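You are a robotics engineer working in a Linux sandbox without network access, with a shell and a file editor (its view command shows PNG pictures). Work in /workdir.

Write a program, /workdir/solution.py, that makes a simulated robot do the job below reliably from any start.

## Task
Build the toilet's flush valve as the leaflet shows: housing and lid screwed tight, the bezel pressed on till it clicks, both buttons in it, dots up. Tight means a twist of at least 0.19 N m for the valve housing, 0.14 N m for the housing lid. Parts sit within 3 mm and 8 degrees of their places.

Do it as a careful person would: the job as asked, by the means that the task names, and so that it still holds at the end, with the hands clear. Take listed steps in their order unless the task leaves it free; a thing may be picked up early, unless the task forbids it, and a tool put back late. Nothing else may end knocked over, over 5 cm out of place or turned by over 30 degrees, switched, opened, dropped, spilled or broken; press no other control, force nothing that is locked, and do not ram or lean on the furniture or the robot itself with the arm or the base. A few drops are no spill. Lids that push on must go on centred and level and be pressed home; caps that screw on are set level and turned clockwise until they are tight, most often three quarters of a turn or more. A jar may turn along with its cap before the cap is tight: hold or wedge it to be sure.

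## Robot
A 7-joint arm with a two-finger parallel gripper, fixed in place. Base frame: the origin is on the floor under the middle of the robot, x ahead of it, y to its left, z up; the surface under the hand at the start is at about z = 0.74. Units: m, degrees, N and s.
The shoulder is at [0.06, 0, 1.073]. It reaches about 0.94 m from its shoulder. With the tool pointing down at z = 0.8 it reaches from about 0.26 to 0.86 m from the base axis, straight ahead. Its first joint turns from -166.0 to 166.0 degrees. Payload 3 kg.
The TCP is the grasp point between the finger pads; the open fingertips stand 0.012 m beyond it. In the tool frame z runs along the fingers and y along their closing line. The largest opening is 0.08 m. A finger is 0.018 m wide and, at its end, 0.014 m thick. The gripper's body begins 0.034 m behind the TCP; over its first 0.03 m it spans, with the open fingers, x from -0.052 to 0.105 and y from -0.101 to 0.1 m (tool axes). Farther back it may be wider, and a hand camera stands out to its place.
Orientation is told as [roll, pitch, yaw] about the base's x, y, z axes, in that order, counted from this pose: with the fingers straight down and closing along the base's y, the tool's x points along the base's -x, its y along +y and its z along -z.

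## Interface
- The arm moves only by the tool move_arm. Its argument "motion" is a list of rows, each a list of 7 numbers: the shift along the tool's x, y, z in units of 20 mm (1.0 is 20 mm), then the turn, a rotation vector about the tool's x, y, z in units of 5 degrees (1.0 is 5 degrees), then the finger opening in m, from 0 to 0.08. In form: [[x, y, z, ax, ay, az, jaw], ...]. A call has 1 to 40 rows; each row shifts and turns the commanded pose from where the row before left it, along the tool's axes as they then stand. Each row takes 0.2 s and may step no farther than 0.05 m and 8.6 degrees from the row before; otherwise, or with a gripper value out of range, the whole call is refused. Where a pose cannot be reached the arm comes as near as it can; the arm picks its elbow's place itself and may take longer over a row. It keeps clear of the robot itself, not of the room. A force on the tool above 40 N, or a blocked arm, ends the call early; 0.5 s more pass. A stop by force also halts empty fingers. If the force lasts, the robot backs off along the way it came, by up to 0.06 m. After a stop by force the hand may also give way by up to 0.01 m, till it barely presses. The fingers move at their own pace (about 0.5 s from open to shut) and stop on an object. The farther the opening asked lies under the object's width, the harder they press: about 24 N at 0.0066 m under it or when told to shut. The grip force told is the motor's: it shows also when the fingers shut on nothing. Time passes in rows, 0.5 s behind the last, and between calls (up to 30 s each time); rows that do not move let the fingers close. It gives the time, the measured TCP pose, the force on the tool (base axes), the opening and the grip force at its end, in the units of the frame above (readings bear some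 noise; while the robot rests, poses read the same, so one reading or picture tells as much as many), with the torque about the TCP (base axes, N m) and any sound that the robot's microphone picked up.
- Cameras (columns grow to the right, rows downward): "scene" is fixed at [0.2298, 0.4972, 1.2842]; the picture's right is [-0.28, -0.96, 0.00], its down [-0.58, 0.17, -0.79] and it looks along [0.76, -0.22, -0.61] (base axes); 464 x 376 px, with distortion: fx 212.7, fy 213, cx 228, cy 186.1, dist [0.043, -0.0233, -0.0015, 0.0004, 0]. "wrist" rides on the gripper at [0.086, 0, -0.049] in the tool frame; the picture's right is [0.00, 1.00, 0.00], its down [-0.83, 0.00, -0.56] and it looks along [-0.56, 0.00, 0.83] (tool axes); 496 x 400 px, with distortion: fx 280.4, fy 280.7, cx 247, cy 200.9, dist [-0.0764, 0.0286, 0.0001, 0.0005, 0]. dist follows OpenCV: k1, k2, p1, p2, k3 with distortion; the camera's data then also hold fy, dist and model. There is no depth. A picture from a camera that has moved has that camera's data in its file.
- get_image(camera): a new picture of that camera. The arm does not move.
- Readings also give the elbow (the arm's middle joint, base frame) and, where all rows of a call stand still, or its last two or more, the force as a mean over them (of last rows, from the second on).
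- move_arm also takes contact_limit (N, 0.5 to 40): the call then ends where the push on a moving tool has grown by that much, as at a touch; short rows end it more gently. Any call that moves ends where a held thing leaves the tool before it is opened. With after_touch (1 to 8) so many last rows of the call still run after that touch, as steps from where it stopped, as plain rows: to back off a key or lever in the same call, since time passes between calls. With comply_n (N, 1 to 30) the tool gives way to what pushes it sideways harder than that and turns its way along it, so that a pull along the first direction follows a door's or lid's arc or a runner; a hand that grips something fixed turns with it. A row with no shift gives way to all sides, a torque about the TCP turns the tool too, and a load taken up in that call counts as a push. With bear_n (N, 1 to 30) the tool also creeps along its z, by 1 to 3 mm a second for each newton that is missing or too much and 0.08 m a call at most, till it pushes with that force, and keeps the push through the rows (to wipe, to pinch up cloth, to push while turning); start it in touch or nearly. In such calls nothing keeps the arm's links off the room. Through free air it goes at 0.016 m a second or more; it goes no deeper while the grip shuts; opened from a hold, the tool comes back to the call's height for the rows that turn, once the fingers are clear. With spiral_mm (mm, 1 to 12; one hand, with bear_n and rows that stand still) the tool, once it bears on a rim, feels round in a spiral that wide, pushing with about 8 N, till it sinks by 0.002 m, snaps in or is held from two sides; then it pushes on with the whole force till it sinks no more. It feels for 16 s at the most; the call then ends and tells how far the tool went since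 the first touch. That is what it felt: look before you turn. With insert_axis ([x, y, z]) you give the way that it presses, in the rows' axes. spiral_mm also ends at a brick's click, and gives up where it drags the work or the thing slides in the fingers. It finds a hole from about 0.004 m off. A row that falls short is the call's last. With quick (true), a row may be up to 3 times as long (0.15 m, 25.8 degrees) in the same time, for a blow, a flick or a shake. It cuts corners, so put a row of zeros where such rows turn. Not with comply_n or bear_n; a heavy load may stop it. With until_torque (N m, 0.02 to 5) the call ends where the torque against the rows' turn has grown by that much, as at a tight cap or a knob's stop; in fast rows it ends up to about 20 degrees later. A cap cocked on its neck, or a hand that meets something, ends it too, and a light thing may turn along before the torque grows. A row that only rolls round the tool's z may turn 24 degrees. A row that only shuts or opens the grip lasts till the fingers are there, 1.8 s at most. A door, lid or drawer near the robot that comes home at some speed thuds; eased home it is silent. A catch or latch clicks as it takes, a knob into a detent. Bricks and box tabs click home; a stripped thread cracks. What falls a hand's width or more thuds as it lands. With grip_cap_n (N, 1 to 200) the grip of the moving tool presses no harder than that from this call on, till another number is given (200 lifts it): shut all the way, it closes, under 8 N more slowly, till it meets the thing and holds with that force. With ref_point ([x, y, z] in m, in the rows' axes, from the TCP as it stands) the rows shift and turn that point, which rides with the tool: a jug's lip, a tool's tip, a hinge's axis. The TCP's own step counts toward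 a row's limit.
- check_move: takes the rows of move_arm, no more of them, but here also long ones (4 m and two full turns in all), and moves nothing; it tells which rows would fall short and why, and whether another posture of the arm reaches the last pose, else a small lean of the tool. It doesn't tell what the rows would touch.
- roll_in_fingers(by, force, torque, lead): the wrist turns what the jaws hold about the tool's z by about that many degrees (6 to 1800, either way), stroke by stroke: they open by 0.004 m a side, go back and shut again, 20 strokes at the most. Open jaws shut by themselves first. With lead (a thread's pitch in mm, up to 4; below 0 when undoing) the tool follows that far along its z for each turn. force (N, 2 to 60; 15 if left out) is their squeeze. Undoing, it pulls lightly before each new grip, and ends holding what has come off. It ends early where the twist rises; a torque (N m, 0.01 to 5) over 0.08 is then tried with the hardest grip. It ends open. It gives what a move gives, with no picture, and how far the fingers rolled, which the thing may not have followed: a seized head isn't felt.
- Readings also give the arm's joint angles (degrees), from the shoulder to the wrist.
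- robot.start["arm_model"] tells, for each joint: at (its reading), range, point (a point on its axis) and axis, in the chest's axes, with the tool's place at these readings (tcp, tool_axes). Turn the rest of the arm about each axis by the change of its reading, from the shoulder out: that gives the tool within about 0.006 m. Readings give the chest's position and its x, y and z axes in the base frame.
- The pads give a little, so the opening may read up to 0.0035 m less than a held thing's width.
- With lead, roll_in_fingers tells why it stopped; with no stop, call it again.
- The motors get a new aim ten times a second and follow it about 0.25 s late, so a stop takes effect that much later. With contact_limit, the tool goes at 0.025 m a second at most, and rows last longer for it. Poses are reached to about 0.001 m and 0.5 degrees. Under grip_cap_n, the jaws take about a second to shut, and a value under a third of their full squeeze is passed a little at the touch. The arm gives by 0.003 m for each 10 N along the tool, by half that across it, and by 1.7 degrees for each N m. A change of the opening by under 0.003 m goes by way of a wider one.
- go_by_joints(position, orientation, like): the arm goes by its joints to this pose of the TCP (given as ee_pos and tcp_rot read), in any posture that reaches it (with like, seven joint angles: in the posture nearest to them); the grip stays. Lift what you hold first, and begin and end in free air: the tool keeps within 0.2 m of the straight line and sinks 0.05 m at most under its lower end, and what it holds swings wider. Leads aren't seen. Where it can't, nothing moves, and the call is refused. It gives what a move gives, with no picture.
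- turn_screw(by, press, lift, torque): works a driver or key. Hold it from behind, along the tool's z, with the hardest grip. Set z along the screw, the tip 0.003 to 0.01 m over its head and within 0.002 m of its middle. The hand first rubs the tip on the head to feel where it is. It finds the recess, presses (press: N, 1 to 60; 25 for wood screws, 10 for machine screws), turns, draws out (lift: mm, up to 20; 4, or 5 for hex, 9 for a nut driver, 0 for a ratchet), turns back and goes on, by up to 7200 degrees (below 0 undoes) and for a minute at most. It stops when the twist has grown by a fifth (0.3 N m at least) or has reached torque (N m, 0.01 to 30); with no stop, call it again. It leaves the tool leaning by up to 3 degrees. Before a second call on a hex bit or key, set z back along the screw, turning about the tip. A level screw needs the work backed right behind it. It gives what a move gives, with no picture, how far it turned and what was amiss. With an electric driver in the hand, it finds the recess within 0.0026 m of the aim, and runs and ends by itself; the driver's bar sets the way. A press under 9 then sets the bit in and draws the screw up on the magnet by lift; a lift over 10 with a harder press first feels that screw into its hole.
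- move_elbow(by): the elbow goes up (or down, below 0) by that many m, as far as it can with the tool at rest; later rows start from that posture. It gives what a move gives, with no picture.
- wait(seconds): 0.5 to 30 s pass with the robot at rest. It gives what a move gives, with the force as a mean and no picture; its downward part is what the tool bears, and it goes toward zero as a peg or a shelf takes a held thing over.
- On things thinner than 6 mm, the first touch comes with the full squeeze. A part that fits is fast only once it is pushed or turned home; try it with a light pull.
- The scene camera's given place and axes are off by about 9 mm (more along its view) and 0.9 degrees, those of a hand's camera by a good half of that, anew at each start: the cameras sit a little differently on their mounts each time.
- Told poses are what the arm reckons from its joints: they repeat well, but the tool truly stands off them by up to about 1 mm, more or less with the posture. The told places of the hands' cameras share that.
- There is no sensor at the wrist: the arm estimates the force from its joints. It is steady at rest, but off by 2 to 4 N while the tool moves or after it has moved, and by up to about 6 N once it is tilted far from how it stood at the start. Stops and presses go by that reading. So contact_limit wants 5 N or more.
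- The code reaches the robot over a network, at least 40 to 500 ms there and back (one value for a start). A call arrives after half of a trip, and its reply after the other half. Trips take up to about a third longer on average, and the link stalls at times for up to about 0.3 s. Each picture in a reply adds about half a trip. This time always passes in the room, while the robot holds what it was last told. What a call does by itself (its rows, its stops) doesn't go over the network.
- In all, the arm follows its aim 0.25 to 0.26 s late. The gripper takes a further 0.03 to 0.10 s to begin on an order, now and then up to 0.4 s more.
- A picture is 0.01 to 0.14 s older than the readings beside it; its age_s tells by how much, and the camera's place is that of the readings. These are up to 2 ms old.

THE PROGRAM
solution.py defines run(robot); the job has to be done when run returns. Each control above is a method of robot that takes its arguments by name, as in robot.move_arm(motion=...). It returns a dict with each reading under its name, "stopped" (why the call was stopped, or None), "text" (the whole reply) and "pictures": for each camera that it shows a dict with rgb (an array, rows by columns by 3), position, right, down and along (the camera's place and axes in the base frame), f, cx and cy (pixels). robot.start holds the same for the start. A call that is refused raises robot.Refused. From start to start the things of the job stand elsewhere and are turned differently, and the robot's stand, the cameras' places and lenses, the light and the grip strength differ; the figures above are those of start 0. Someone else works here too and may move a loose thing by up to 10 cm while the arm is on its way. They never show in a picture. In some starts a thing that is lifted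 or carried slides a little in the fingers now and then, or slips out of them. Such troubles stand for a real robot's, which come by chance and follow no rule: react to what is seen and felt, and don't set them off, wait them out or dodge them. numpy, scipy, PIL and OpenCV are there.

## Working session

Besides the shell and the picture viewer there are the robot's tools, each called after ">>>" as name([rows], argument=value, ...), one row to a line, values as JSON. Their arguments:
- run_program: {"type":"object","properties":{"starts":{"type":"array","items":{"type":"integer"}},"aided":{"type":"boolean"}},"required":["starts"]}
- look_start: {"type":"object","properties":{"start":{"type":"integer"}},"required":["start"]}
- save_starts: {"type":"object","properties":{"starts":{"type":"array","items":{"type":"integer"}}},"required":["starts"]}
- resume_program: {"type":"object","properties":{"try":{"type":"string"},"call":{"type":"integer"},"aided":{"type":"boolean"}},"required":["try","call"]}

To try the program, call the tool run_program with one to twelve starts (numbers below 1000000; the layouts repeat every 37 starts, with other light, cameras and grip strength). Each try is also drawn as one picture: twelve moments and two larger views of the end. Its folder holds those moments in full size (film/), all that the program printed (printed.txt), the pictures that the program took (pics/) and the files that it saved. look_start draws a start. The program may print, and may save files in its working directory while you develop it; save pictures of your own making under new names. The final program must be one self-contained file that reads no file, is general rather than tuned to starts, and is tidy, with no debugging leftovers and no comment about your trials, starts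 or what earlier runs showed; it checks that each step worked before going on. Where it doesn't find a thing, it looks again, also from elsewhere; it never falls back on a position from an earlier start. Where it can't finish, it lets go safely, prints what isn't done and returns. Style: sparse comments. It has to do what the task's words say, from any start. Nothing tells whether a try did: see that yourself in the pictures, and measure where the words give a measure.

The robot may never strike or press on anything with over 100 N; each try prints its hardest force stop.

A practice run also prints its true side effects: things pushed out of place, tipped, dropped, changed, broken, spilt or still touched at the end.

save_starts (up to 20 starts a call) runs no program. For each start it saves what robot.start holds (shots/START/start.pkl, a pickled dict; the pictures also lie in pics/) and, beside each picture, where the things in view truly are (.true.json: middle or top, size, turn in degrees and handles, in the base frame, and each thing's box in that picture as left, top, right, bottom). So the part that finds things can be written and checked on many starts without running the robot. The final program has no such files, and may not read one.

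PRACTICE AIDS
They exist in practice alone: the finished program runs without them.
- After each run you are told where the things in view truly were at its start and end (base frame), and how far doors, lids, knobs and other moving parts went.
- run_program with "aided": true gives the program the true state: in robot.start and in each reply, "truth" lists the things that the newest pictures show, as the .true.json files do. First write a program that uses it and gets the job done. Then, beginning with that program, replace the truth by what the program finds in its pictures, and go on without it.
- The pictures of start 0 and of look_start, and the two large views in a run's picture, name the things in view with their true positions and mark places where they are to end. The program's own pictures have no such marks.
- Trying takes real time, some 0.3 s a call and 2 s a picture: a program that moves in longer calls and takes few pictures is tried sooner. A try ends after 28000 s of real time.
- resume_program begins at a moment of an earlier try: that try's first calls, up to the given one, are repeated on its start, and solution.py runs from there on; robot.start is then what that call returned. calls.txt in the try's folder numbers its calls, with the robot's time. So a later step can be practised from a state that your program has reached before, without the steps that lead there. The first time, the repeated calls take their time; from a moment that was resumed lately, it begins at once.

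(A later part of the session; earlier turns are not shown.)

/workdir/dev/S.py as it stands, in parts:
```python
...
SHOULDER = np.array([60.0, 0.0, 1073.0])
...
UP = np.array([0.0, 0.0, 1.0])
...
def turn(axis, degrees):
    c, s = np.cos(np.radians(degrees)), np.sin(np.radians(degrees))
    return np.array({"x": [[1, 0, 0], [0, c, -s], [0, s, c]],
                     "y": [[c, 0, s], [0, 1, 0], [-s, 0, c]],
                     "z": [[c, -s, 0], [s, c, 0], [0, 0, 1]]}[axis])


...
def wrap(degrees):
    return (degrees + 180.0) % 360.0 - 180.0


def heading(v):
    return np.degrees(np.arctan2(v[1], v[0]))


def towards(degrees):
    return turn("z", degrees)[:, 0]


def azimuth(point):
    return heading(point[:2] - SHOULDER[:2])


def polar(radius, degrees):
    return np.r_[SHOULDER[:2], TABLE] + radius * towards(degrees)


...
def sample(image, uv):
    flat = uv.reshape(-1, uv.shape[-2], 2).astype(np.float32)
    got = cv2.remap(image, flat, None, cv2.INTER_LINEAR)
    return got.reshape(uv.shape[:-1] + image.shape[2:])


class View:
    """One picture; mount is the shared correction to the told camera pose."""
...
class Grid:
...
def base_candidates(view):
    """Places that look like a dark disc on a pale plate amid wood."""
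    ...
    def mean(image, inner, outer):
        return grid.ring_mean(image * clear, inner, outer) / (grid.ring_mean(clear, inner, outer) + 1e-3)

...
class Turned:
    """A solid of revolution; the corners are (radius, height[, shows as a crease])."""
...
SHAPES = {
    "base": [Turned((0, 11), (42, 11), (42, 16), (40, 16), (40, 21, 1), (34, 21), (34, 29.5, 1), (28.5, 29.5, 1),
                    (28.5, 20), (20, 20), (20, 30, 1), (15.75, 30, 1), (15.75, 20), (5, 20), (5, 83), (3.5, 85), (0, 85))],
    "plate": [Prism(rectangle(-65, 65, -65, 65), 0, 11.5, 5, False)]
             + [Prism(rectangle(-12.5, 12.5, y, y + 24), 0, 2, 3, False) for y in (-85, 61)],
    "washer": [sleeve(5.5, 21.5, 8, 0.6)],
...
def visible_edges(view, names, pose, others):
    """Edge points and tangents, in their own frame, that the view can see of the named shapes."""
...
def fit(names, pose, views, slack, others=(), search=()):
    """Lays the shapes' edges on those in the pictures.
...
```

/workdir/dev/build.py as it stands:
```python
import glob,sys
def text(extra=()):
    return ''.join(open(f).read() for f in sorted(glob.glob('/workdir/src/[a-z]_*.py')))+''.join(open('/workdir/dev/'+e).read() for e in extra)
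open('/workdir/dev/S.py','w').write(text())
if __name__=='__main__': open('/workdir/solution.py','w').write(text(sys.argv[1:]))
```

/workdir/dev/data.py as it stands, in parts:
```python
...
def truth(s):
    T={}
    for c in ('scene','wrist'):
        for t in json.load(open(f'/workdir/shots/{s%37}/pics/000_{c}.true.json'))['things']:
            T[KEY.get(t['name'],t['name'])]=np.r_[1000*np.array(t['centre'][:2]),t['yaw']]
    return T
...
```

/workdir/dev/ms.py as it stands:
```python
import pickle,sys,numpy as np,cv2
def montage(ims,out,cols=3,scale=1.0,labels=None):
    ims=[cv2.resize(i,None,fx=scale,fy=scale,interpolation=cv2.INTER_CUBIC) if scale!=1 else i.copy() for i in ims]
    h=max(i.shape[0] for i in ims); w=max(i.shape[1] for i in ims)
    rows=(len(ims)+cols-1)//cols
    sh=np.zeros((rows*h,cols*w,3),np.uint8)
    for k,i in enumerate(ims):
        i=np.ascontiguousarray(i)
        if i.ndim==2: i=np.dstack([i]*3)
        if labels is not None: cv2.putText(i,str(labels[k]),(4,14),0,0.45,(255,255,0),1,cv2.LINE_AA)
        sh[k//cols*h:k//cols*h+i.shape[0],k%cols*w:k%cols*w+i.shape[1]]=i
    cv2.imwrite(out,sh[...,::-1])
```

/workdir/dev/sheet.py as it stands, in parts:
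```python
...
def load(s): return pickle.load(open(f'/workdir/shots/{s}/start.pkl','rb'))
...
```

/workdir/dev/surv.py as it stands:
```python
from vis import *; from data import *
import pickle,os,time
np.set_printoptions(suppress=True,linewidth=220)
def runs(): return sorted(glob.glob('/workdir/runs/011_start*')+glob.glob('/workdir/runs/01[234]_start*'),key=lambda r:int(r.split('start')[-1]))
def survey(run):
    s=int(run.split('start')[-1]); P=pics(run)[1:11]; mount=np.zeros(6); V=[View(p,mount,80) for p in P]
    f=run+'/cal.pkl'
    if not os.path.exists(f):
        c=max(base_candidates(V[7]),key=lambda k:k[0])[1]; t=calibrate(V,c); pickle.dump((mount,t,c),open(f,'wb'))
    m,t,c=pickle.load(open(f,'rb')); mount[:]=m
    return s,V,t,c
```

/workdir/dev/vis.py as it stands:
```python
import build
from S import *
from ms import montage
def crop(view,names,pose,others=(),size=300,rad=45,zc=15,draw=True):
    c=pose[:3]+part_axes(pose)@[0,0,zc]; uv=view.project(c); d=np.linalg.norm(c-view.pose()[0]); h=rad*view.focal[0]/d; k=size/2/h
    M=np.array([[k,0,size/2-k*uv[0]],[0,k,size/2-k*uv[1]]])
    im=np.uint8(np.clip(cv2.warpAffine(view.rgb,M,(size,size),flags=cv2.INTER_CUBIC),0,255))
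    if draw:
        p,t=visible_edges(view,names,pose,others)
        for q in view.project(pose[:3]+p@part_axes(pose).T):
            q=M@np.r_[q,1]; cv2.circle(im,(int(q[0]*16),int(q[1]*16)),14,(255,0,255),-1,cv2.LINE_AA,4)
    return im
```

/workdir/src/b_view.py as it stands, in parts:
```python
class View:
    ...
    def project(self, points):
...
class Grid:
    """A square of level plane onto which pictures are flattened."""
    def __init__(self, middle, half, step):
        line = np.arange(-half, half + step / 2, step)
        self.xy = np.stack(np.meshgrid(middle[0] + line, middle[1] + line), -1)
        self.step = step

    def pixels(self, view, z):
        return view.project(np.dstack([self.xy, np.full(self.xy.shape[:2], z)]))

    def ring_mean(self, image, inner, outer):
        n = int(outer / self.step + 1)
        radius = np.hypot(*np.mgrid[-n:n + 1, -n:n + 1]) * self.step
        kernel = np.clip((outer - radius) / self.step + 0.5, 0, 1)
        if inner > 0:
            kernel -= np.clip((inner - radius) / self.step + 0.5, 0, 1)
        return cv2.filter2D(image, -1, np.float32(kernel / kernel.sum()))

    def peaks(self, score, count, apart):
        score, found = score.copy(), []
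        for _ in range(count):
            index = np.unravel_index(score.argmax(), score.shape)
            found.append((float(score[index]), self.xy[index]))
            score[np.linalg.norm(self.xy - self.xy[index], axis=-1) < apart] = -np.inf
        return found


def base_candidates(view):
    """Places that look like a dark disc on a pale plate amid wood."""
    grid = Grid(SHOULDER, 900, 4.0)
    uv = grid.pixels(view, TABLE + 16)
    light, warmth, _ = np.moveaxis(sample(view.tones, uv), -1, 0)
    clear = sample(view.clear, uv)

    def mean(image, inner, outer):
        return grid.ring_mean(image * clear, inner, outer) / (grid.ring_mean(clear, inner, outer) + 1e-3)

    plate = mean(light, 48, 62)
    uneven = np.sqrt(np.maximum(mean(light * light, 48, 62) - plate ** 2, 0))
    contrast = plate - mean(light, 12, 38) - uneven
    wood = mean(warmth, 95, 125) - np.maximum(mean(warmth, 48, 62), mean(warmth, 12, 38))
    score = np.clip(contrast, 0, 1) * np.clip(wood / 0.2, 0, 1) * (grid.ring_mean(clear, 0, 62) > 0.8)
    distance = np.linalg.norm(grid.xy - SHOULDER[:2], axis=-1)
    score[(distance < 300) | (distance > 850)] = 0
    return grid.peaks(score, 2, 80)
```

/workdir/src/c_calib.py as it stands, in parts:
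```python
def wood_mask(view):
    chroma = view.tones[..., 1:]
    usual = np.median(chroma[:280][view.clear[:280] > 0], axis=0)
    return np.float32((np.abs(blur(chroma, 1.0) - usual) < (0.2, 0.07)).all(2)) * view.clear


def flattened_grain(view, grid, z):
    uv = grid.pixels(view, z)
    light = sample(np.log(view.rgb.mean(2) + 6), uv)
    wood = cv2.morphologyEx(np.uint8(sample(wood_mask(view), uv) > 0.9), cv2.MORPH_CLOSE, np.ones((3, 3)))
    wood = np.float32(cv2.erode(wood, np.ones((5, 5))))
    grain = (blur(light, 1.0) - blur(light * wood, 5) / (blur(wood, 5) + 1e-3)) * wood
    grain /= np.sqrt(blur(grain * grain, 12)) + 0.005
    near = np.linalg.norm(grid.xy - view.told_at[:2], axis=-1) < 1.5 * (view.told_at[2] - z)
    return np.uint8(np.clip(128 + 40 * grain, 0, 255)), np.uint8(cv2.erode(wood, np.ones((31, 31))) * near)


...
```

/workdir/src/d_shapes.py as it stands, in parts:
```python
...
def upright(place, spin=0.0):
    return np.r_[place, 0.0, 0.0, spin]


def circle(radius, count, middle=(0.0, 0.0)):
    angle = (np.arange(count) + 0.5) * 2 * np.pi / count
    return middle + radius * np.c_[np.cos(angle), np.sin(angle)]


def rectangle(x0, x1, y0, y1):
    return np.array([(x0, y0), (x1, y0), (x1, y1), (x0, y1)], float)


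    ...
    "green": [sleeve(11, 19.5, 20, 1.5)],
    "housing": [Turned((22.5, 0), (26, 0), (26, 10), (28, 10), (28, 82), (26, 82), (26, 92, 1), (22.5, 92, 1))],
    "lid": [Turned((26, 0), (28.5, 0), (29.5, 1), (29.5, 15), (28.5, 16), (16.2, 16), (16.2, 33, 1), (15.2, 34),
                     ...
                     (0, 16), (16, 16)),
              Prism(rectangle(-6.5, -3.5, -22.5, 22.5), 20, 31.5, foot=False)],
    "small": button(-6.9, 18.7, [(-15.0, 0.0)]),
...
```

```bash
cd /workdir; python3 - <<'E'
s=open('src/b_view.py').read()
s=s.replace("""        return view.project(np.dstack([self.xy, np.full(self.xy.shape[:2], z)]))
""","""        size = len(self.xy)
        sparse = cv2.resize(self.xy, (size // 4, size // 4))
        return cv2.resize(view.project(np.dstack([sparse, np.full(sparse.shape[:2], z)])), (size, size))
""")
s=s.replace("""        self.step = step
""","""        self.step = step

    def within(self, middle, radius):
        return np.linalg.norm(self.xy - middle[:2], axis=-1) < radius
""")
s=s.replace("score[np.linalg.norm(self.xy - self.xy[index], axis=-1) < apart] = -np.inf","score[self.within(self.xy[index], apart)] = -np.inf")
s=s.replace("""    distance = np.linalg.norm(grid.xy - SHOULDER[:2], axis=-1)
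    score[(distance < 300) | (distance > 850)] = 0
    return grid.peaks(score, 2, 80)""","""    return grid.peaks(score * (grid.within(SHOULDER, 850) & ~grid.within(SHOULDER, 300)), 2, 80)""")
open('src/b_view.py','w').write(s)
s=open('src/c_calib.py').read()
s=s.replace("near = np.linalg.norm(grid.xy - view.told_at[:2], axis=-1) < 1.5 * (view.told_at[2] - z)","near = grid.within(view.told_at, 1.5 * (view.told_at[2] - z))")
open('src/c_calib.py','w').write(s)
s=open('src/d_shapes.py').read()
s=s.replace("20, 31.5, foot=False)]","20, 31.5)]")
open('src/d_shapes.py','w').write(s)
E
cat > src/f_find.py <<'E'


# Rings that each part fills: colour ("-" for any other), height, inner and outer radius, share expected.
LOOKS = {
    "washer": [("red", 8, 8, 19, 1), ("-red", 4, 27, 33, 1)],
    "tube": [("white", 88, 6.5, 10, 0.9), ("-white", 88, 0, 4, 0.9), ("white", 45, 0, 8, 1), ("white", 5, 12, 18, 1),
             ("-white", 3, 25, 32, 0.7)],
    "blue": [("blue", 30, 13, 19, 1), ("blue", 3, 14, 19, 0.7), ("-blue", 15, 31, 37, 1)],
    "green": [("green", 20, 13, 18, 1), ("green", 3, 14, 17, 0.7), ("-green", 10, 27, 33, 1)],
    "housing": [("white", 92, 22.5, 26, 0.9), ("-white", 92, 0, 19, 0.6), ("grey", 45, 24, 27, 0.8),
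                ("grey", 5, 22, 26, 0.8), ("-grey", 5, 33, 39, 0.6)],
    "lid": [("dark", 34, 0, 15, 0.9), ("dark", 15, 17, 28, 1), ("dark", 2, 17, 28, 1), ("-dark", 8, 37, 44, 1)],
    "bezel": [("grey", 33, 0, 26, 1), ("dark", 30, 0, 20, 0.3), ("-dark", 33, 24, 27, 0.9), ("-grey", 33, 31, 37, 0.9)],
    "small": [("green", 26, 0, 3, 0.6), ("-green", 26, 6, 12, 1), ("grey", 26, 5, 8, 0.5)],
    "large": [("blue", 26, 2, 9, 0.25), ("-blue", 26, 11, 20, 1), ("grey", 26, 9, 12, 0.7)],
}
LEAFLET_WIDTH, LEAFLET_DEPTH, LEAFLET_HEIGHT, LEAFLET_LEAN = 420, 195, 265, 25


def ramp(value, low, high):
    return np.clip((value - low) / (high - low), 0, 1)


def colours(view, wood):
    """How much each pixel is of each colour, judged against the tones of the table's wood."""
    light, warmth, green = np.moveaxis(view.tones - np.float32(wood), -1, 0)
    found = {"red": ramp(-green, 0.15, 0.3) * ramp(warmth, 0.2, 0.45),
             "blue": ramp(-warmth, 0.55, 0.95), "green": ramp(green, 0.1, 0.3),
             "wood": ramp(np.abs(warmth), 0.22, 0.14) * ramp(np.abs(green), 0.1, 0.05)}
    found["grey"] = ramp(-warmth, 0.08, 0.22) * ramp(-warmth, 0.95, 0.65) * (1 - found["green"])
    found["white"] = found["grey"] * ramp(light, -0.1, 0.2)
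    found["dark"] = found["grey"] * ramp(-light, 0.4, 0.7)
    return found


def likeness(name, views, wood, grid, floor):
    """For each place of the grid, how much it looks like the part standing at that height."""
    total, count = 0, 0
    for view in views:
        painted, score, clear = colours(view, wood), 1, 1
        for colour, height, inner, outer, share in LOOKS[name]:
            uv = grid.pixels(view, floor + height)
            image = 1 - painted[colour[1:]] if colour[0] == "-" else painted[colour]
            seen = grid.ring_mean(sample(view.clear, uv), inner, outer)
            filled = grid.ring_mean(sample(image * view.clear, uv), inner, outer) / (seen + 0.01) / share
            score, clear = score * np.minimum(filled, 0.9 + 0.1 * filled), np.minimum(clear, seen)
        weight = ramp(clear, 0.5, 0.9)
        total, count = total + weight * score, count + weight
    return total / (count + 0.2)


def nearest_views(views, place, count):
    showing = [view for view in views if sample(view.clear, view.project(place + np.outer([0, 30], UP))[None]).min() > 0]
    return sorted(showing, key=lambda view: np.linalg.norm(view.told_at - place))[:count]


def fit_standing(name, place, views, others=()):
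    """The pose of a part that stands near the place, turned any way, and how well it fits."""
    pose, match = upright(place), 0.0
    if name not in ("small", "large"):
        pose, match = fit([name], pose, views, (9, 9, 0, 0, 0, 0), others, (0, 1))
    if name in ("small", "large", "bezel"):
        tries = [fit([name], upright(pose[:3], spin), views, (2, 2, 0, 0, 0, 12), others, (0, 1, 5))
                 for spin in range(0, 360, 24)]
        pose, match = max(tries, key=lambda found: found[1])
    return pose, match


def locate(name, views, wood, grid, floor, allowed=True):
    """The likeliest pose of the part on the table, or None."""
    found = []
    for score, xy in grid.peaks(likeness(name, views, wood, grid, floor) * allowed, 3, 25):
        place = np.r_[xy, floor]
        if score > 0.1 and score > 0.4 * max([0] + [entry[2] for entry in found]):
            pose, match = fit_standing(name, place, nearest_views(views, place, 4))
            found.append((score * match, pose, score, match))
    return sorted(found, key=lambda entry: -entry[0])


def seen_as(colour, views, wood, grid, floor):
    """For each view, how much each place of the grid is of the colour, and whether it shows at all."""
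    pixels = [grid.pixels(view, floor) for view in views]
    return (np.array([sample(colours(view, wood)[colour] * view.clear, uv) for view, uv in zip(views, pixels)]),
            np.array([sample(view.clear, uv) for view, uv in zip(views, pixels)]))


def locate_leaflet(views, wood, base):
    """The middle of the leaflet's lower edge and the way that it leans: (x, y, heading)."""
    grid = Grid(base, 640, 4.0)
    bare, shown = seen_as("wood", views, wood, grid, base[2])
    bare, shown = bare.max(0), shown.max(0)
    paper = seen_as("white", views, wood, grid, base[2])[0].max(0) * (1 - bare)
    offsets = 4.0 * np.dstack(np.mgrid[-66:67, -66:67][::-1])
    best = (-np.inf, None)
    for facing in np.arange(-80, 81, 2) + azimuth(base):
        back, aside = offsets @ towards(facing)[:2], np.abs(offsets @ towards(facing + 90)[:2]) - LEAFLET_WIDTH / 2
        face = (back > 0) & (back < 40) & (aside < 0)
        around = (back > -30) & (back < 40) & (aside < 40) & ~face
        score = cv2.filter2D(paper - bare, -1, np.float32(face / face.sum() - around / around.sum()))
        value, xy = grid.peaks(score * grid.within(base, 420), 1, 1)[0]
        best = max(best, (value, np.r_[xy, facing]), key=lambda entry: entry[0])
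    return best
E
cd dev; cat > f4.py <<'E'
from surv import *
import sys
ims=[]
for run in runs():
    s,V,t,c=survey(run); T=truth(s); t0=time.time()
    if len(sys.argv)>1 and str(s) not in sys.argv[1:]: continue
    wood=np.median(np.concatenate([v.tones[wood_mask(v)>0] for v in V]),0)
    B=fit(['base'],upright(np.r_[c,t]),V[6:],(12,12,0,0,0,0),search=(0,1))[0]
    pl=max([fit(['plate'],upright(B[:3],a),V[6:],(0,0,0,0,0,6),[('base',B)],(5,)) for a in azimuth(B)+np.arange(-84,90,12)],key=lambda f:f[1])
    lv,lf=locate_leaflet(V,wood,B[:3])
    print(s,'plate',pl[0][5].round(1),round(pl[1],2),'leaf',round(lv,2),(lf[:2]-B[:2]).round(),lf[2].round(),end=' | ')
    g=Grid(polar(550,azimuth(B)),620,2.0)
    rel=g.xy-lf[:2]; ok=g.within(SHOULDER,930)&~g.within(B,70)&~((rel@towards(lf[2])[:2]>0)&(np.abs(rel@towards(lf[2]+90)[:2])<230))
    for n in LOOKS:
        F=locate(n,V,wood,g,t,ok); o=n[:3]+' '
        for _,p,sc,q in F:
            e=np.linalg.norm(p[:2]-T[n][:2]); o+=f'{sc:.2f}*{q:.2f}'+('' if e<2.5 else f'!{e:.0f}')+(f'/{wrap(p[5]-T[n][2]):.0f}' if e<2.5 and n in('bezel','small','large') else '')+' '
        print(o,end='')
    print(round(time.time()-t0),flush=True)
    g=Grid(B,500,2.5); b,sh=seen_as('wood',V,wood,g,t); im=np.uint8(np.dstack([b.max(0),b.max(0),sh.max(0)])*200)
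    P=lf[:2]+rectangle(0,195,-210,210)@turn('z',lf[2])[:2,:2].T; cv2.polylines(im,[np.int32((P-g.xy[0,0])/2.5)],True,(255,0,0),1); ims.append(im)
montage(ims,'../view/a.png',cols=6,scale=0.7)
E
time python3 f4.py
```

```text
1 plate -0.2 0.42 leaf 1.9 [200.  60.] 7.0 | was 0.89*0.61 tub 0.88*0.57 blu 0.92*0.63 gre 0.93*0.57 hou 0.92*0.32 0.40*0.09!443 lid 0.53*0.66 0.27*0.05!494 0.22*0.05!509 bez 1.02*0.43/-0 0.52*0.16!362 sma 1.07*0.36/-0 lar 0.96*0.46/-0 16
2 plate -0.1 0.44 leaf 1.88 [ 188. -100.] -4.0 | was 0.88*0.63 tub 0.73*0.42 blu 0.94*0.62 gre 0.91*0.52 hou 0.90*0.32 lid 0.55*0.57 bez 0.86*0.46/-0 0.53*0.12!472 0.40*0.15!250 sma 0.92*0.38/-0 lar 0.99*0.37/-1 19
3 plate -0.2 0.42 leaf 1.89 [232.   0.] 2.0 | was 0.94*0.61 tub 0.72*0.51 blu 0.88*0.67 gre 0.95*0.56 hou 0.94*0.39 lid 0.80*0.69 bez 0.96*0.50/-0 0.40*0.24!524 0.51*0.16!553 sma 0.99*0.39/-1 lar 0.97*0.37/0 18
4 plate -0.2 0.57 leaf 1.66 [236. -16.] 3.0 | was 0.95*0.54 tub 0.73*0.52 blu 0.95*0.63 gre 0.95*0.56 hou 0.86*0.24!4 lid 0.69*0.61 0.53*0.10!489 0.45*0.06!487 bez 0.99*0.45/-1 0.41*0.25!606 sma 0.99*0.45/1 lar 0.86*0.48/1 14
5 plate 0.1 0.52 leaf 1.88 [240.  28.] 5.0 | was 0.94*0.60 tub 0.80*0.44 blu 0.90*0.64 gre 0.96*0.57 hou 0.93*0.39 lid 0.36*0.57 0.36*0.12!260 0.45*0.06!318 bez 1.06*0.40/0 0.47*0.17!399 0.47*0.13!599 sma 0.90*0.49/-2 lar 0.90*0.50/-0 16
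6 plate 0.1 0.48 leaf 1.61 [200. -52.] 0.0 | was 0.90*0.67 tub 0.65*0.48 blu 0.96*0.75 gre 0.96*0.64 hou 0.86*0.49 0.39*0.08!412 lid 0.74*0.71 0.45*0.08!729 0.36*0.09!615 bez 0.95*0.45/-0 0.40*0.22!591 0.41*0.17!435 sma 1.01*0.43/1 lar 0.93*0.46/-2 18
7 plate -0.1 0.45 leaf 1.84 [236.   8.] -10.0 | was 0.91*0.64 tub 0.46*0.36 0.29*0.08!439 blu 0.92*0.63 gre 0.91*0.53 hou 0.95*0.26 lid 0.62*0.53 0.33*0.11!459 0.28*0.05!463 bez 1.04*0.40/-1 sma 0.94*0.38/-1 lar 0.80*0.37/0 22
8 plate -0.1 0.52 leaf 1.86 [240. -68.] 2.0 | was 0.94*0.63 tub 0.54*0.44 blu 0.96*0.64 gre 0.93*0.50 hou 0.96*0.33 lid 0.59*0.62 0.39*0.06!562 0.26*0.04!536 bez 0.91*0.51/0 0.50*0.16!553 0.37*0.13!649 sma 0.99*0.47/-1 lar 0.90*0.38/0 16
9 plate -0.1 0.43 leaf 1.83 [208. -88.] -16.0 | was 0.95*0.58 tub 0.24*0.34 0.18*0.10!452 0.14*0.10!388 blu 0.96*0.62 gre 0.92*0.49 hou 0.99*0.30 lid 0.67*0.57 bez 0.93*0.33/1 0.41*0.19!596 0.54*0.12!289 sma 0.93*0.32/-2 lar 0.89*0.34/-4 0.38*0.10!330 15
10 plate -0.0 0.53 leaf 1.87 [236. -48.] -6.0 | was 0.92*0.57 tub 0.74*0.39 blu 0.94*0.64 gre 0.89*0.54 hou 0.88*0.30 0.36*0.08!593 lid 0.66*0.52 0.44*0.05!558 bez 0.99*0.41/1 0.54*0.19!284 0.41*0.14!313 sma 0.80*0.44/-0 lar 0.90*0.35/2 18
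11 plate -0.0 0.42 leaf 1.82 [216.  20.] 3.0 | was 0.94*0.58 tub 0.77*0.42 blu 0.82*0.70 gre 0.89*0.58 hou 0.99*0.30 0.41*0.08!148 lid 0.75*0.60 0.46*0.06!693 bez 1.00*0.41/0 0.49*0.17!580 0.46*0.16!375 sma 0.78*0.43/1 lar 0.87*0.40/-0 16
15 plate 45.0 0.44 leaf 1.48 [ 84. 208.] 43.0 | was 0.93*0.68 tub 0.72*0.51 blu 0.96*0.70 gre 0.91*0.61 hou 0.30*0.17!302 0.38*0.11!170 0.22*0.09!312 lid 0.60*0.54 0.30*0.11!431 0.26*0.06!589 bez 0.91*0.44/1 0.50*0.23!271 0.46*0.17!451 sma 1.02*0.43/-0 lar 0.92*0.43/-1 19
real	3m30.650s
user	3m42.956s
sys	0m4.104s
```

```bash
cd /workdir/dev; cat > f5.py <<'E'
from surv import *
ims=[]
for s,n in ((15,'housing'),(4,'housing'),(9,'tube'),(5,'lid')):
    s,V,t,c=survey(f'/workdir/runs/011_start{s}'); T=truth(s); p=upright(np.r_[T[n][:2],t])
    print(s,n,T[n],np.linalg.norm(p[:2]-SHOULDER[:2]).round(),(azimuth(p)-azimuth(c)).round())
    k=[crop(v,[n],p,size=200,rad=75,zc=40,draw=False) for v in V if sample(v.frame,v.project(p[:3]+[[0,0,0],[0,0,60]])[None]).max()>0][:7]
    ims+=k+[np.zeros((200,200,3),np.uint8)]*(7-len(k))
montage(ims,'../view/a.png',cols=7)
for s in range(37):
    T=truth(s); P=pickle.load(open(f'../shots/{s}/start.pkl','rb'))['pictures']
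    c=max(base_candidates(View(P['scene']))+base_candidates(View(P['wrist'],gap=80)),key=lambda k:k[0])[1]
    r=[(n[:3],np.linalg.norm(p[:2]-SHOULDER[:2]).round(),(azimuth(p)-azimuth(c)).round(),wrap(2*(p[2]-azimuth(p))).round()/2) for n,p in T.items()]
    print(s,int(np.linalg.norm(c-SHOULDER[:2])),'az',min(x[2] for x in r),max(x[2] for x in r),*[f'{x[0]}:{x[1]:.0f}'+(f'/{x[3]:.0f}' if x[0] in('sma','lar') else '') for x in r if x[1]>790],end=' || ')
E
python3 f5.py
```

```text
15 housing [ 327.  835. -170.] 877.0 15.0
4 housing [763. 343. -69.] 782.0 1.0
9 tube [ 433.   64. -115.] 378.0 -1.0
5 lid [424.  58.  75.] 369.0 -9.0
0 606 az -22.0 33.0 bez:802 || 1 548 az -32.0 31.0 || 2 553 az -30.0 27.0 was:828 || 3 553 az -26.0 33.0 || 4 597 az -35.0 20.0 sma:850/25 || 5 621 az -24.0 25.0 sma:838/86 || 6 703 az -25.0 28.0 hou:868 || 7 569 az -40.0 22.0 sma:796/4 || 8 551 az -34.0 24.0 || 9 557 az -42.0 27.0 || 10 562 az -35.0 30.0 || 11 675 az -26.0 27.0 was:803 blu:847 hou:805 || 12 655 az -22.0 31.0 bez:844 || 13 635 az -42.0 22.0 bez:801 || 14 591 az -21.0 31.0 || 15 664 az -29.0 18.0 was:796 sma:830/-62 hou:877 || 16 660 az -30.0 17.0 blu:838 hou:802 || 17 596 az -31.0 17.0 sma:793/-2 bez:845 || 18 592 az -32.0 26.0 bez:828 || 19 546 az -21.0 30.0 bez:827 || 20 577 az -29.0 29.0 || 21 553 az -33.0 23.0 || 22 681 az -26.0 25.0 blu:828 sma:837/56 || 23 566 az -35.0 28.0 hou:807 bez:881 || 24 658 az -24.0 31.0 was:872 || 25 544 az -33.0 36.0 || 26 545 az -39.0 30.0 hou:873 || 27 544 az -23.0 43.0 || 28 551 az -34.0 34.0 || 29 568 az -28.0 27.0 sma:886/-44 || 30 664 az -27.0 31.0 sma:868/32 bez:805 || 31 588 az -14.0 22.0 || 32 548 az -35.0 33.0 || 33 636 az -14.0 30.0 sma:870/58 bez:825 || 34 666 az -26.0 13.0 tub:795 sma:824/78 || 35 633 az -20.0 24.0 hou:798 lid:874 ||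 36 577 az -27.0 26.0 sma:863/-2 || 
```

View /workdir/view/a.png

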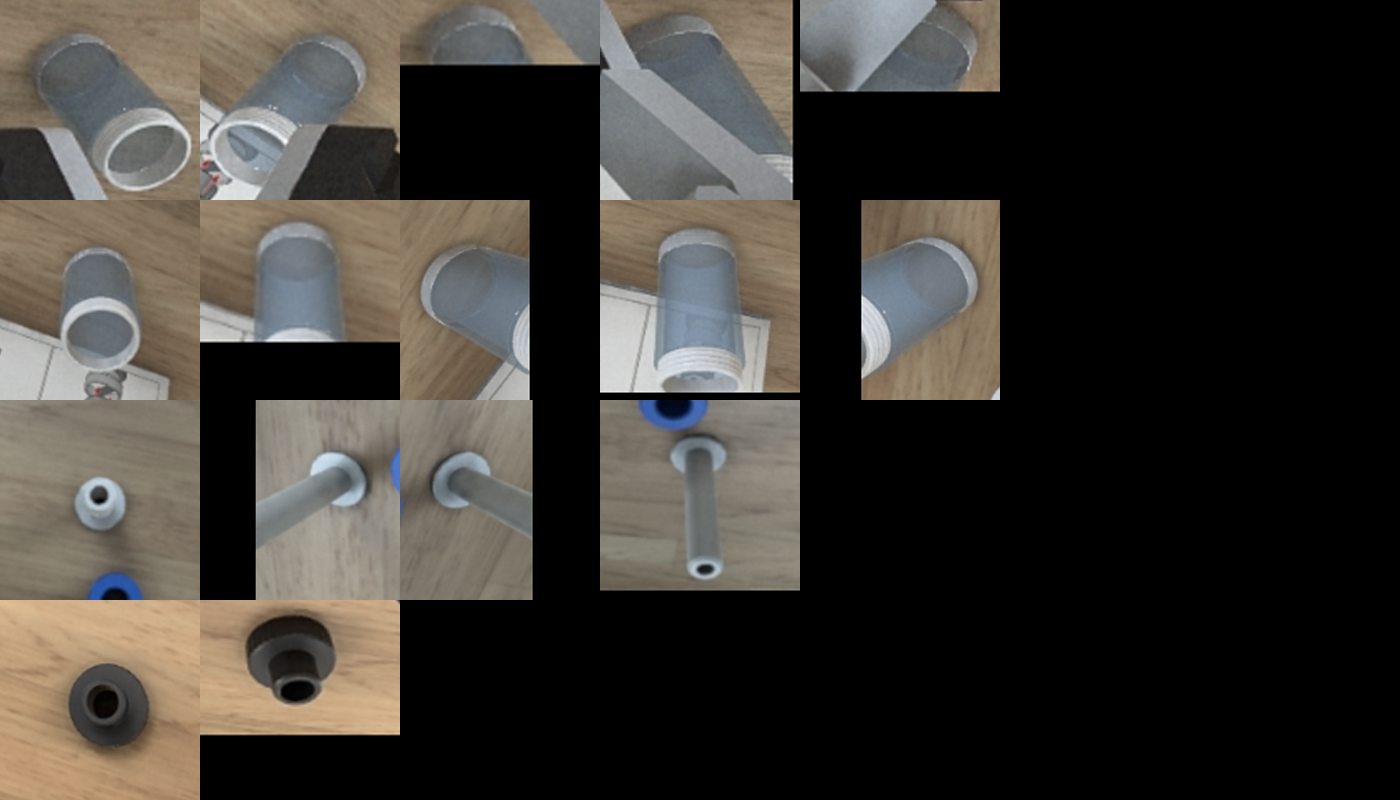

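```bash
cd /workdir; python3 - <<'E'
s=open('src/f_find.py').read()
s=s.replace("""("-white", 88, 0, 4, 0.9), ("white", 45, 0, 8, 1), ("white", 5, 12, 18, 1),
             ("-white", 3, 25, 32, 0.7)],""","""("-white", 88, 0, 4, 0.9), ("white", 5, 12, 18, 0.8)],""")
s=s.replace(""", ("-grey", 5, 33, 39, 0.6)],""","""],""")
s=s.replace("ramp(-light, 0.4, 0.7)","ramp(-light, 0.3, 0.6)")
s=s.replace("in LOOKS[name]:","in LOOKS[name] + [(\"wood\", 0, RADIUS[name] + 5, RADIUS[name] + 15, 0.5)]:")
open('src/f_find.py','w').write(s)
s=open('src/d_shapes.py').read()
s=s.replace("(28, 82), (26, 82), (26, 92, 1), (22.5, 92, 1))]","(28, 80), (26, 82, 1), (26, 92, 1), (22.5, 92, 1),\n                       (22.5, 82, 1))]")
s+='''RADIUS = dict(washer=21.5, tube=20, blue=21.5, green=19.5, housing=28, lid=29.5, bezel=27, small=21, large=25)
HEIGHT = dict(washer=8, tube=88, blue=30, green=20, housing=92, lid=34, bezel=34, small=26, large=26)
'''
open('src/d_shapes.py','w').write(s)
E
cd dev; cat > f6.py <<'E'
from vis import *; from data import *
import pickle,time,sys
np.set_printoptions(suppress=True,linewidth=200)
L=dict(pickle.load(open('../runs/006_start0/log.pkl','rb'))); T=truth(0)
m=np.load('mount0.npy'); mount=np.r_[1000*m[:3],np.degrees(m[3:6])]; table=739.75
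gaps=dict(washer=41.9,tube=20.5,blue=41.3,green=38.3,housing=55.4); ims=[]
B=upright([648.96,149.92,table]); SEAT=dict(washer=30,tube=38,blue=43,green=73); done=[('base',B)]
def V(tag,g): return View(L[tag]['pictures']['wrist'],mount,g)
for n,g in gaps.items():
    v=V(n+' shut',g); yaw=heading(v.tool[:,1])-90
    p,q=fit([n],np.r_[T[n][:2],table,yaw,0,0],[v],(4,4,0,0,0,0),search=(0,1)); rel=(p[:3]-v.tcp)@v.tool
    print(n,'on table',rel.round(2),round(q,2))
    for tag in ('shut','lifted','over'):
        v=V(n+' '+tag,g); yaw=heading(v.tool[:,1])-90
        p,q=fit([n],np.r_[v.tcp+v.tool@rel,yaw,0,0],[v],(3,3,3,0,5,0)); print('   ',tag,((p[:3]-v.tcp)@v.tool-rel).round(2),p[4].round(2),round(q,2))
        if tag!='lifted': ims.append(crop(v,[n],p,rad=55,zc=HEIGHT[n]/2 if tag=='shut' else 0))
    im=np.uint8(v.rgb); 
    for k,(a,pa) in enumerate(done):
        o=[d for d in done if d[0]!=a]+[(n,p)]; r,q=fit([a],pa,[v],(1.5,1.5,0,0,0,0),o); print('      under:',a,(r-pa)[:2].round(2),round(q,2),len(visible_edges(v,[a],pa,o)[0]))
        pts=visible_edges(v,[a],r,o)[0]
        for u in v.project(r[:3]+pts): cv2.circle(im,(int(u[0]*16),int(u[1]*16)),8,(255,0,255),-1,cv2.LINE_AA,4)
    ims.append(im[20:320,98:398])
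    if n in SEAT: done.append((n,B+[0,0,SEAT[n],0,0,0]))
montage(ims,'../view/a.png',cols=6)
E
python3 f6.py
```

```text
washer on table [-2.02  0.22 13.42] 0.62
    shut [-0.28 -0.01  0.21] -0.32 0.62
    lifted [-0.16 -0.01  0.08] -0.07 0.66
    over [-0.19 -0.01  0.1 ] -0.27 0.61
      under: base [-0.1  -0.06] 0.49 441
tube on table [-1.52 -0.05 72.98] 0.45
    shut [ 0.1  -0.02  0.3 ] 0.74 0.48
    lifted [0.08 0.01 0.41] 0.9 0.68
    over [0.2  0.13 0.34] 0.85 0.62
      under: base [0.23 0.09] 0.47 320
      under: washer [0.27 0.12] 0.63 73
blue on table [-0.68  0.14 28.94] 0.76
    shut [-0.07 -0.    0.06] 0.02 0.76
    lifted [-0.13 -0.    0.1 ] 0.04 0.82
    over [0.06 0.24 0.64] 1.83 0.1
      under: base [-0.07  0.24] 0.44 293
      under: washer [0.03 0.2 ] 0.66 41
      under: tube [0.16 0.04] 0.68 142
green on table [-1.26  0.16 19.39] 0.56
    shut [ 0.59 -0.03 -0.42] 0.02 0.75
    lifted [ 0.41  0.01 -0.26] 0.04 0.82
    over [ 0.52 -0.07 -0.29] 0.48 0.79
      under: base [ 0.21 -0.06] 0.43 256
      under: washer [0.18 0.88] 0.58 31
      under: tube [0.27 0.16] 0.72 65
      under: blue [-0.59 -0.4 ] 0.22 84
housing on table [-2.22  0.39 79.9 ] 0.21
    shut [-0.04 -0.02 -0.37] -0.28 0.22
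    lifted [ 0.07 -0.08 -0.09] -0.05 0.2
    over [-0.2  -0.3  -0.16] -0.57 0.22
      under: base [ 0.45 -0.21] 0.45 272
      under: washer [0.09 0.57] 0.49 31
      under: tube [ 0.44 -1.02] 0.59 22
      under: blue [-0.19 -0.01] 0.35 53
      under: green [-0.04  0.12] 0.1 59
```

View /workdir/view/a.png

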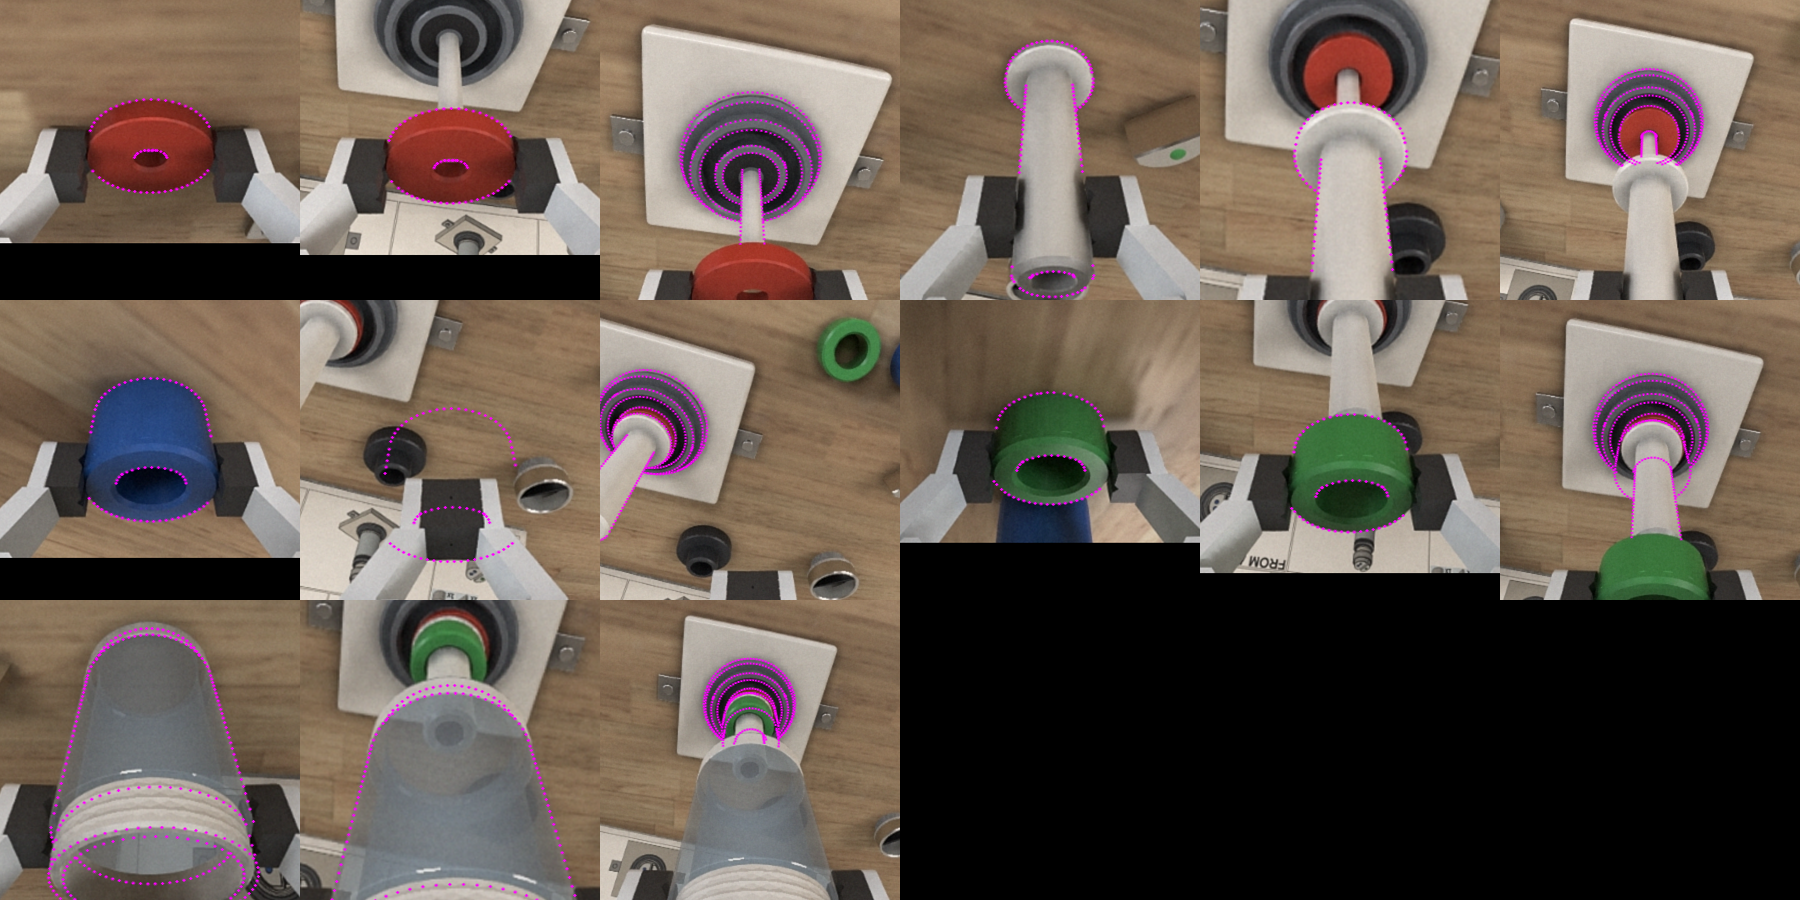

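```bash
cd /workdir/dev; cat > f7.py <<'E'
from surv import *
import S
L=dict(pickle.load(open('../runs/006_start0/log.pkl','rb'))); T=truth(0)
m=np.load('mount0.npy'); mount=np.r_[1000*m[:3],np.degrees(m[3:6])]; table=739.75
sets=[]
p0=upright([777.6,-8.4,table])
V5=[View(r['pictures']['wrist'],mount,80) for t,r in pickle.load(open('../runs/005_start0/log.pkl','rb')) if t=='valve housing']
sets.append((p0,V5))
for tag,g in (('hover',80),('open',80),('shut',55.4)): sets.append((p0,[View(L['housing '+tag]['pictures']['wrist'],mount,g)]))
for tag in ('lifted','over'):
    v=View(L['housing '+tag]['pictures']['wrist'],mount,55.4); sets.append((upright(v.tcp+v.tool@[-1.7,0.2,80]),[v]))
for s in (1,3,6,10):
    s,V,t,c=survey(f'/workdir/runs/011_start{s}'); p=upright(np.r_[truth(s)['housing'][:2],t]); sets.append((p,nearest_views(V,p[:3],3)))
def make(x):
    rb,hb,r,zt,rt,ri,z,zi=x
    SHAPES['housing']=[Turned((ri,0),(rb,0),(rb,hb,1),(r,hb),(r,zt),(rt,zt,1),(rt,z,1),(ri,z,1),(ri,zi,1))]
def score(x):
    make(x); return np.array([fit(['housing'],p,V,(1,1,0,0,0,0))[1] for p,V in sets])
x=np.array([28,10,27,81,26.2,22.5,92,82.]); best=score(x).mean()
for st in (1,0.5,0.25):
  for rep in range(2):
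    for k in range(len(x)):
        for d in (st,-st):
            y=x.copy(); y[k]+=d; q=score(y).mean()
            if q>best: x,best=y,q; break
  print(x,round(best,3),score(x).round(2),flush=True)
make(x); ims=[]
for p,V in sets[1:6:2]:
    p=fit(['housing'],p,V,(1,1,0,0,0,0))[0]; print((fit(['housing'],p,V,(3,3,3,0,5,0))[0]-p).round(2)); ims+=[crop(V[0],['housing'],p,size=520,rad=72,zc=62)]
montage(ims,'../view/a.png',cols=3)
E
time python3 f7.py
```

```text
[28.  10.  28.  81.  25.2 22.5 92.  80. ] 0.374 [0.42 0.33 0.28 0.29 0.28 0.29 0.44 0.47 0.54 0.39]
[28.  10.  28.  80.  25.7 22.5 91.5 80. ] 0.423 [0.43 0.44 0.39 0.4  0.4  0.33 0.41 0.42 0.57 0.44]
[28.   10.   28.   80.25 25.45 22.5  91.75 80.25] 0.432 [0.48 0.43 0.36 0.38 0.39 0.32 0.45 0.49 0.58 0.44]
[ 0.8  -0.06 -0.65 -0.   -0.25 -0.  ]
[ 0.53  0.02 -0.21 -0.   -0.2  -0.  ]
[ 0.07  0.06 -0.23  0.    0.11 -0.  ]
real	0m27.472s
user	0m27.155s
sys	0m0.472s
```

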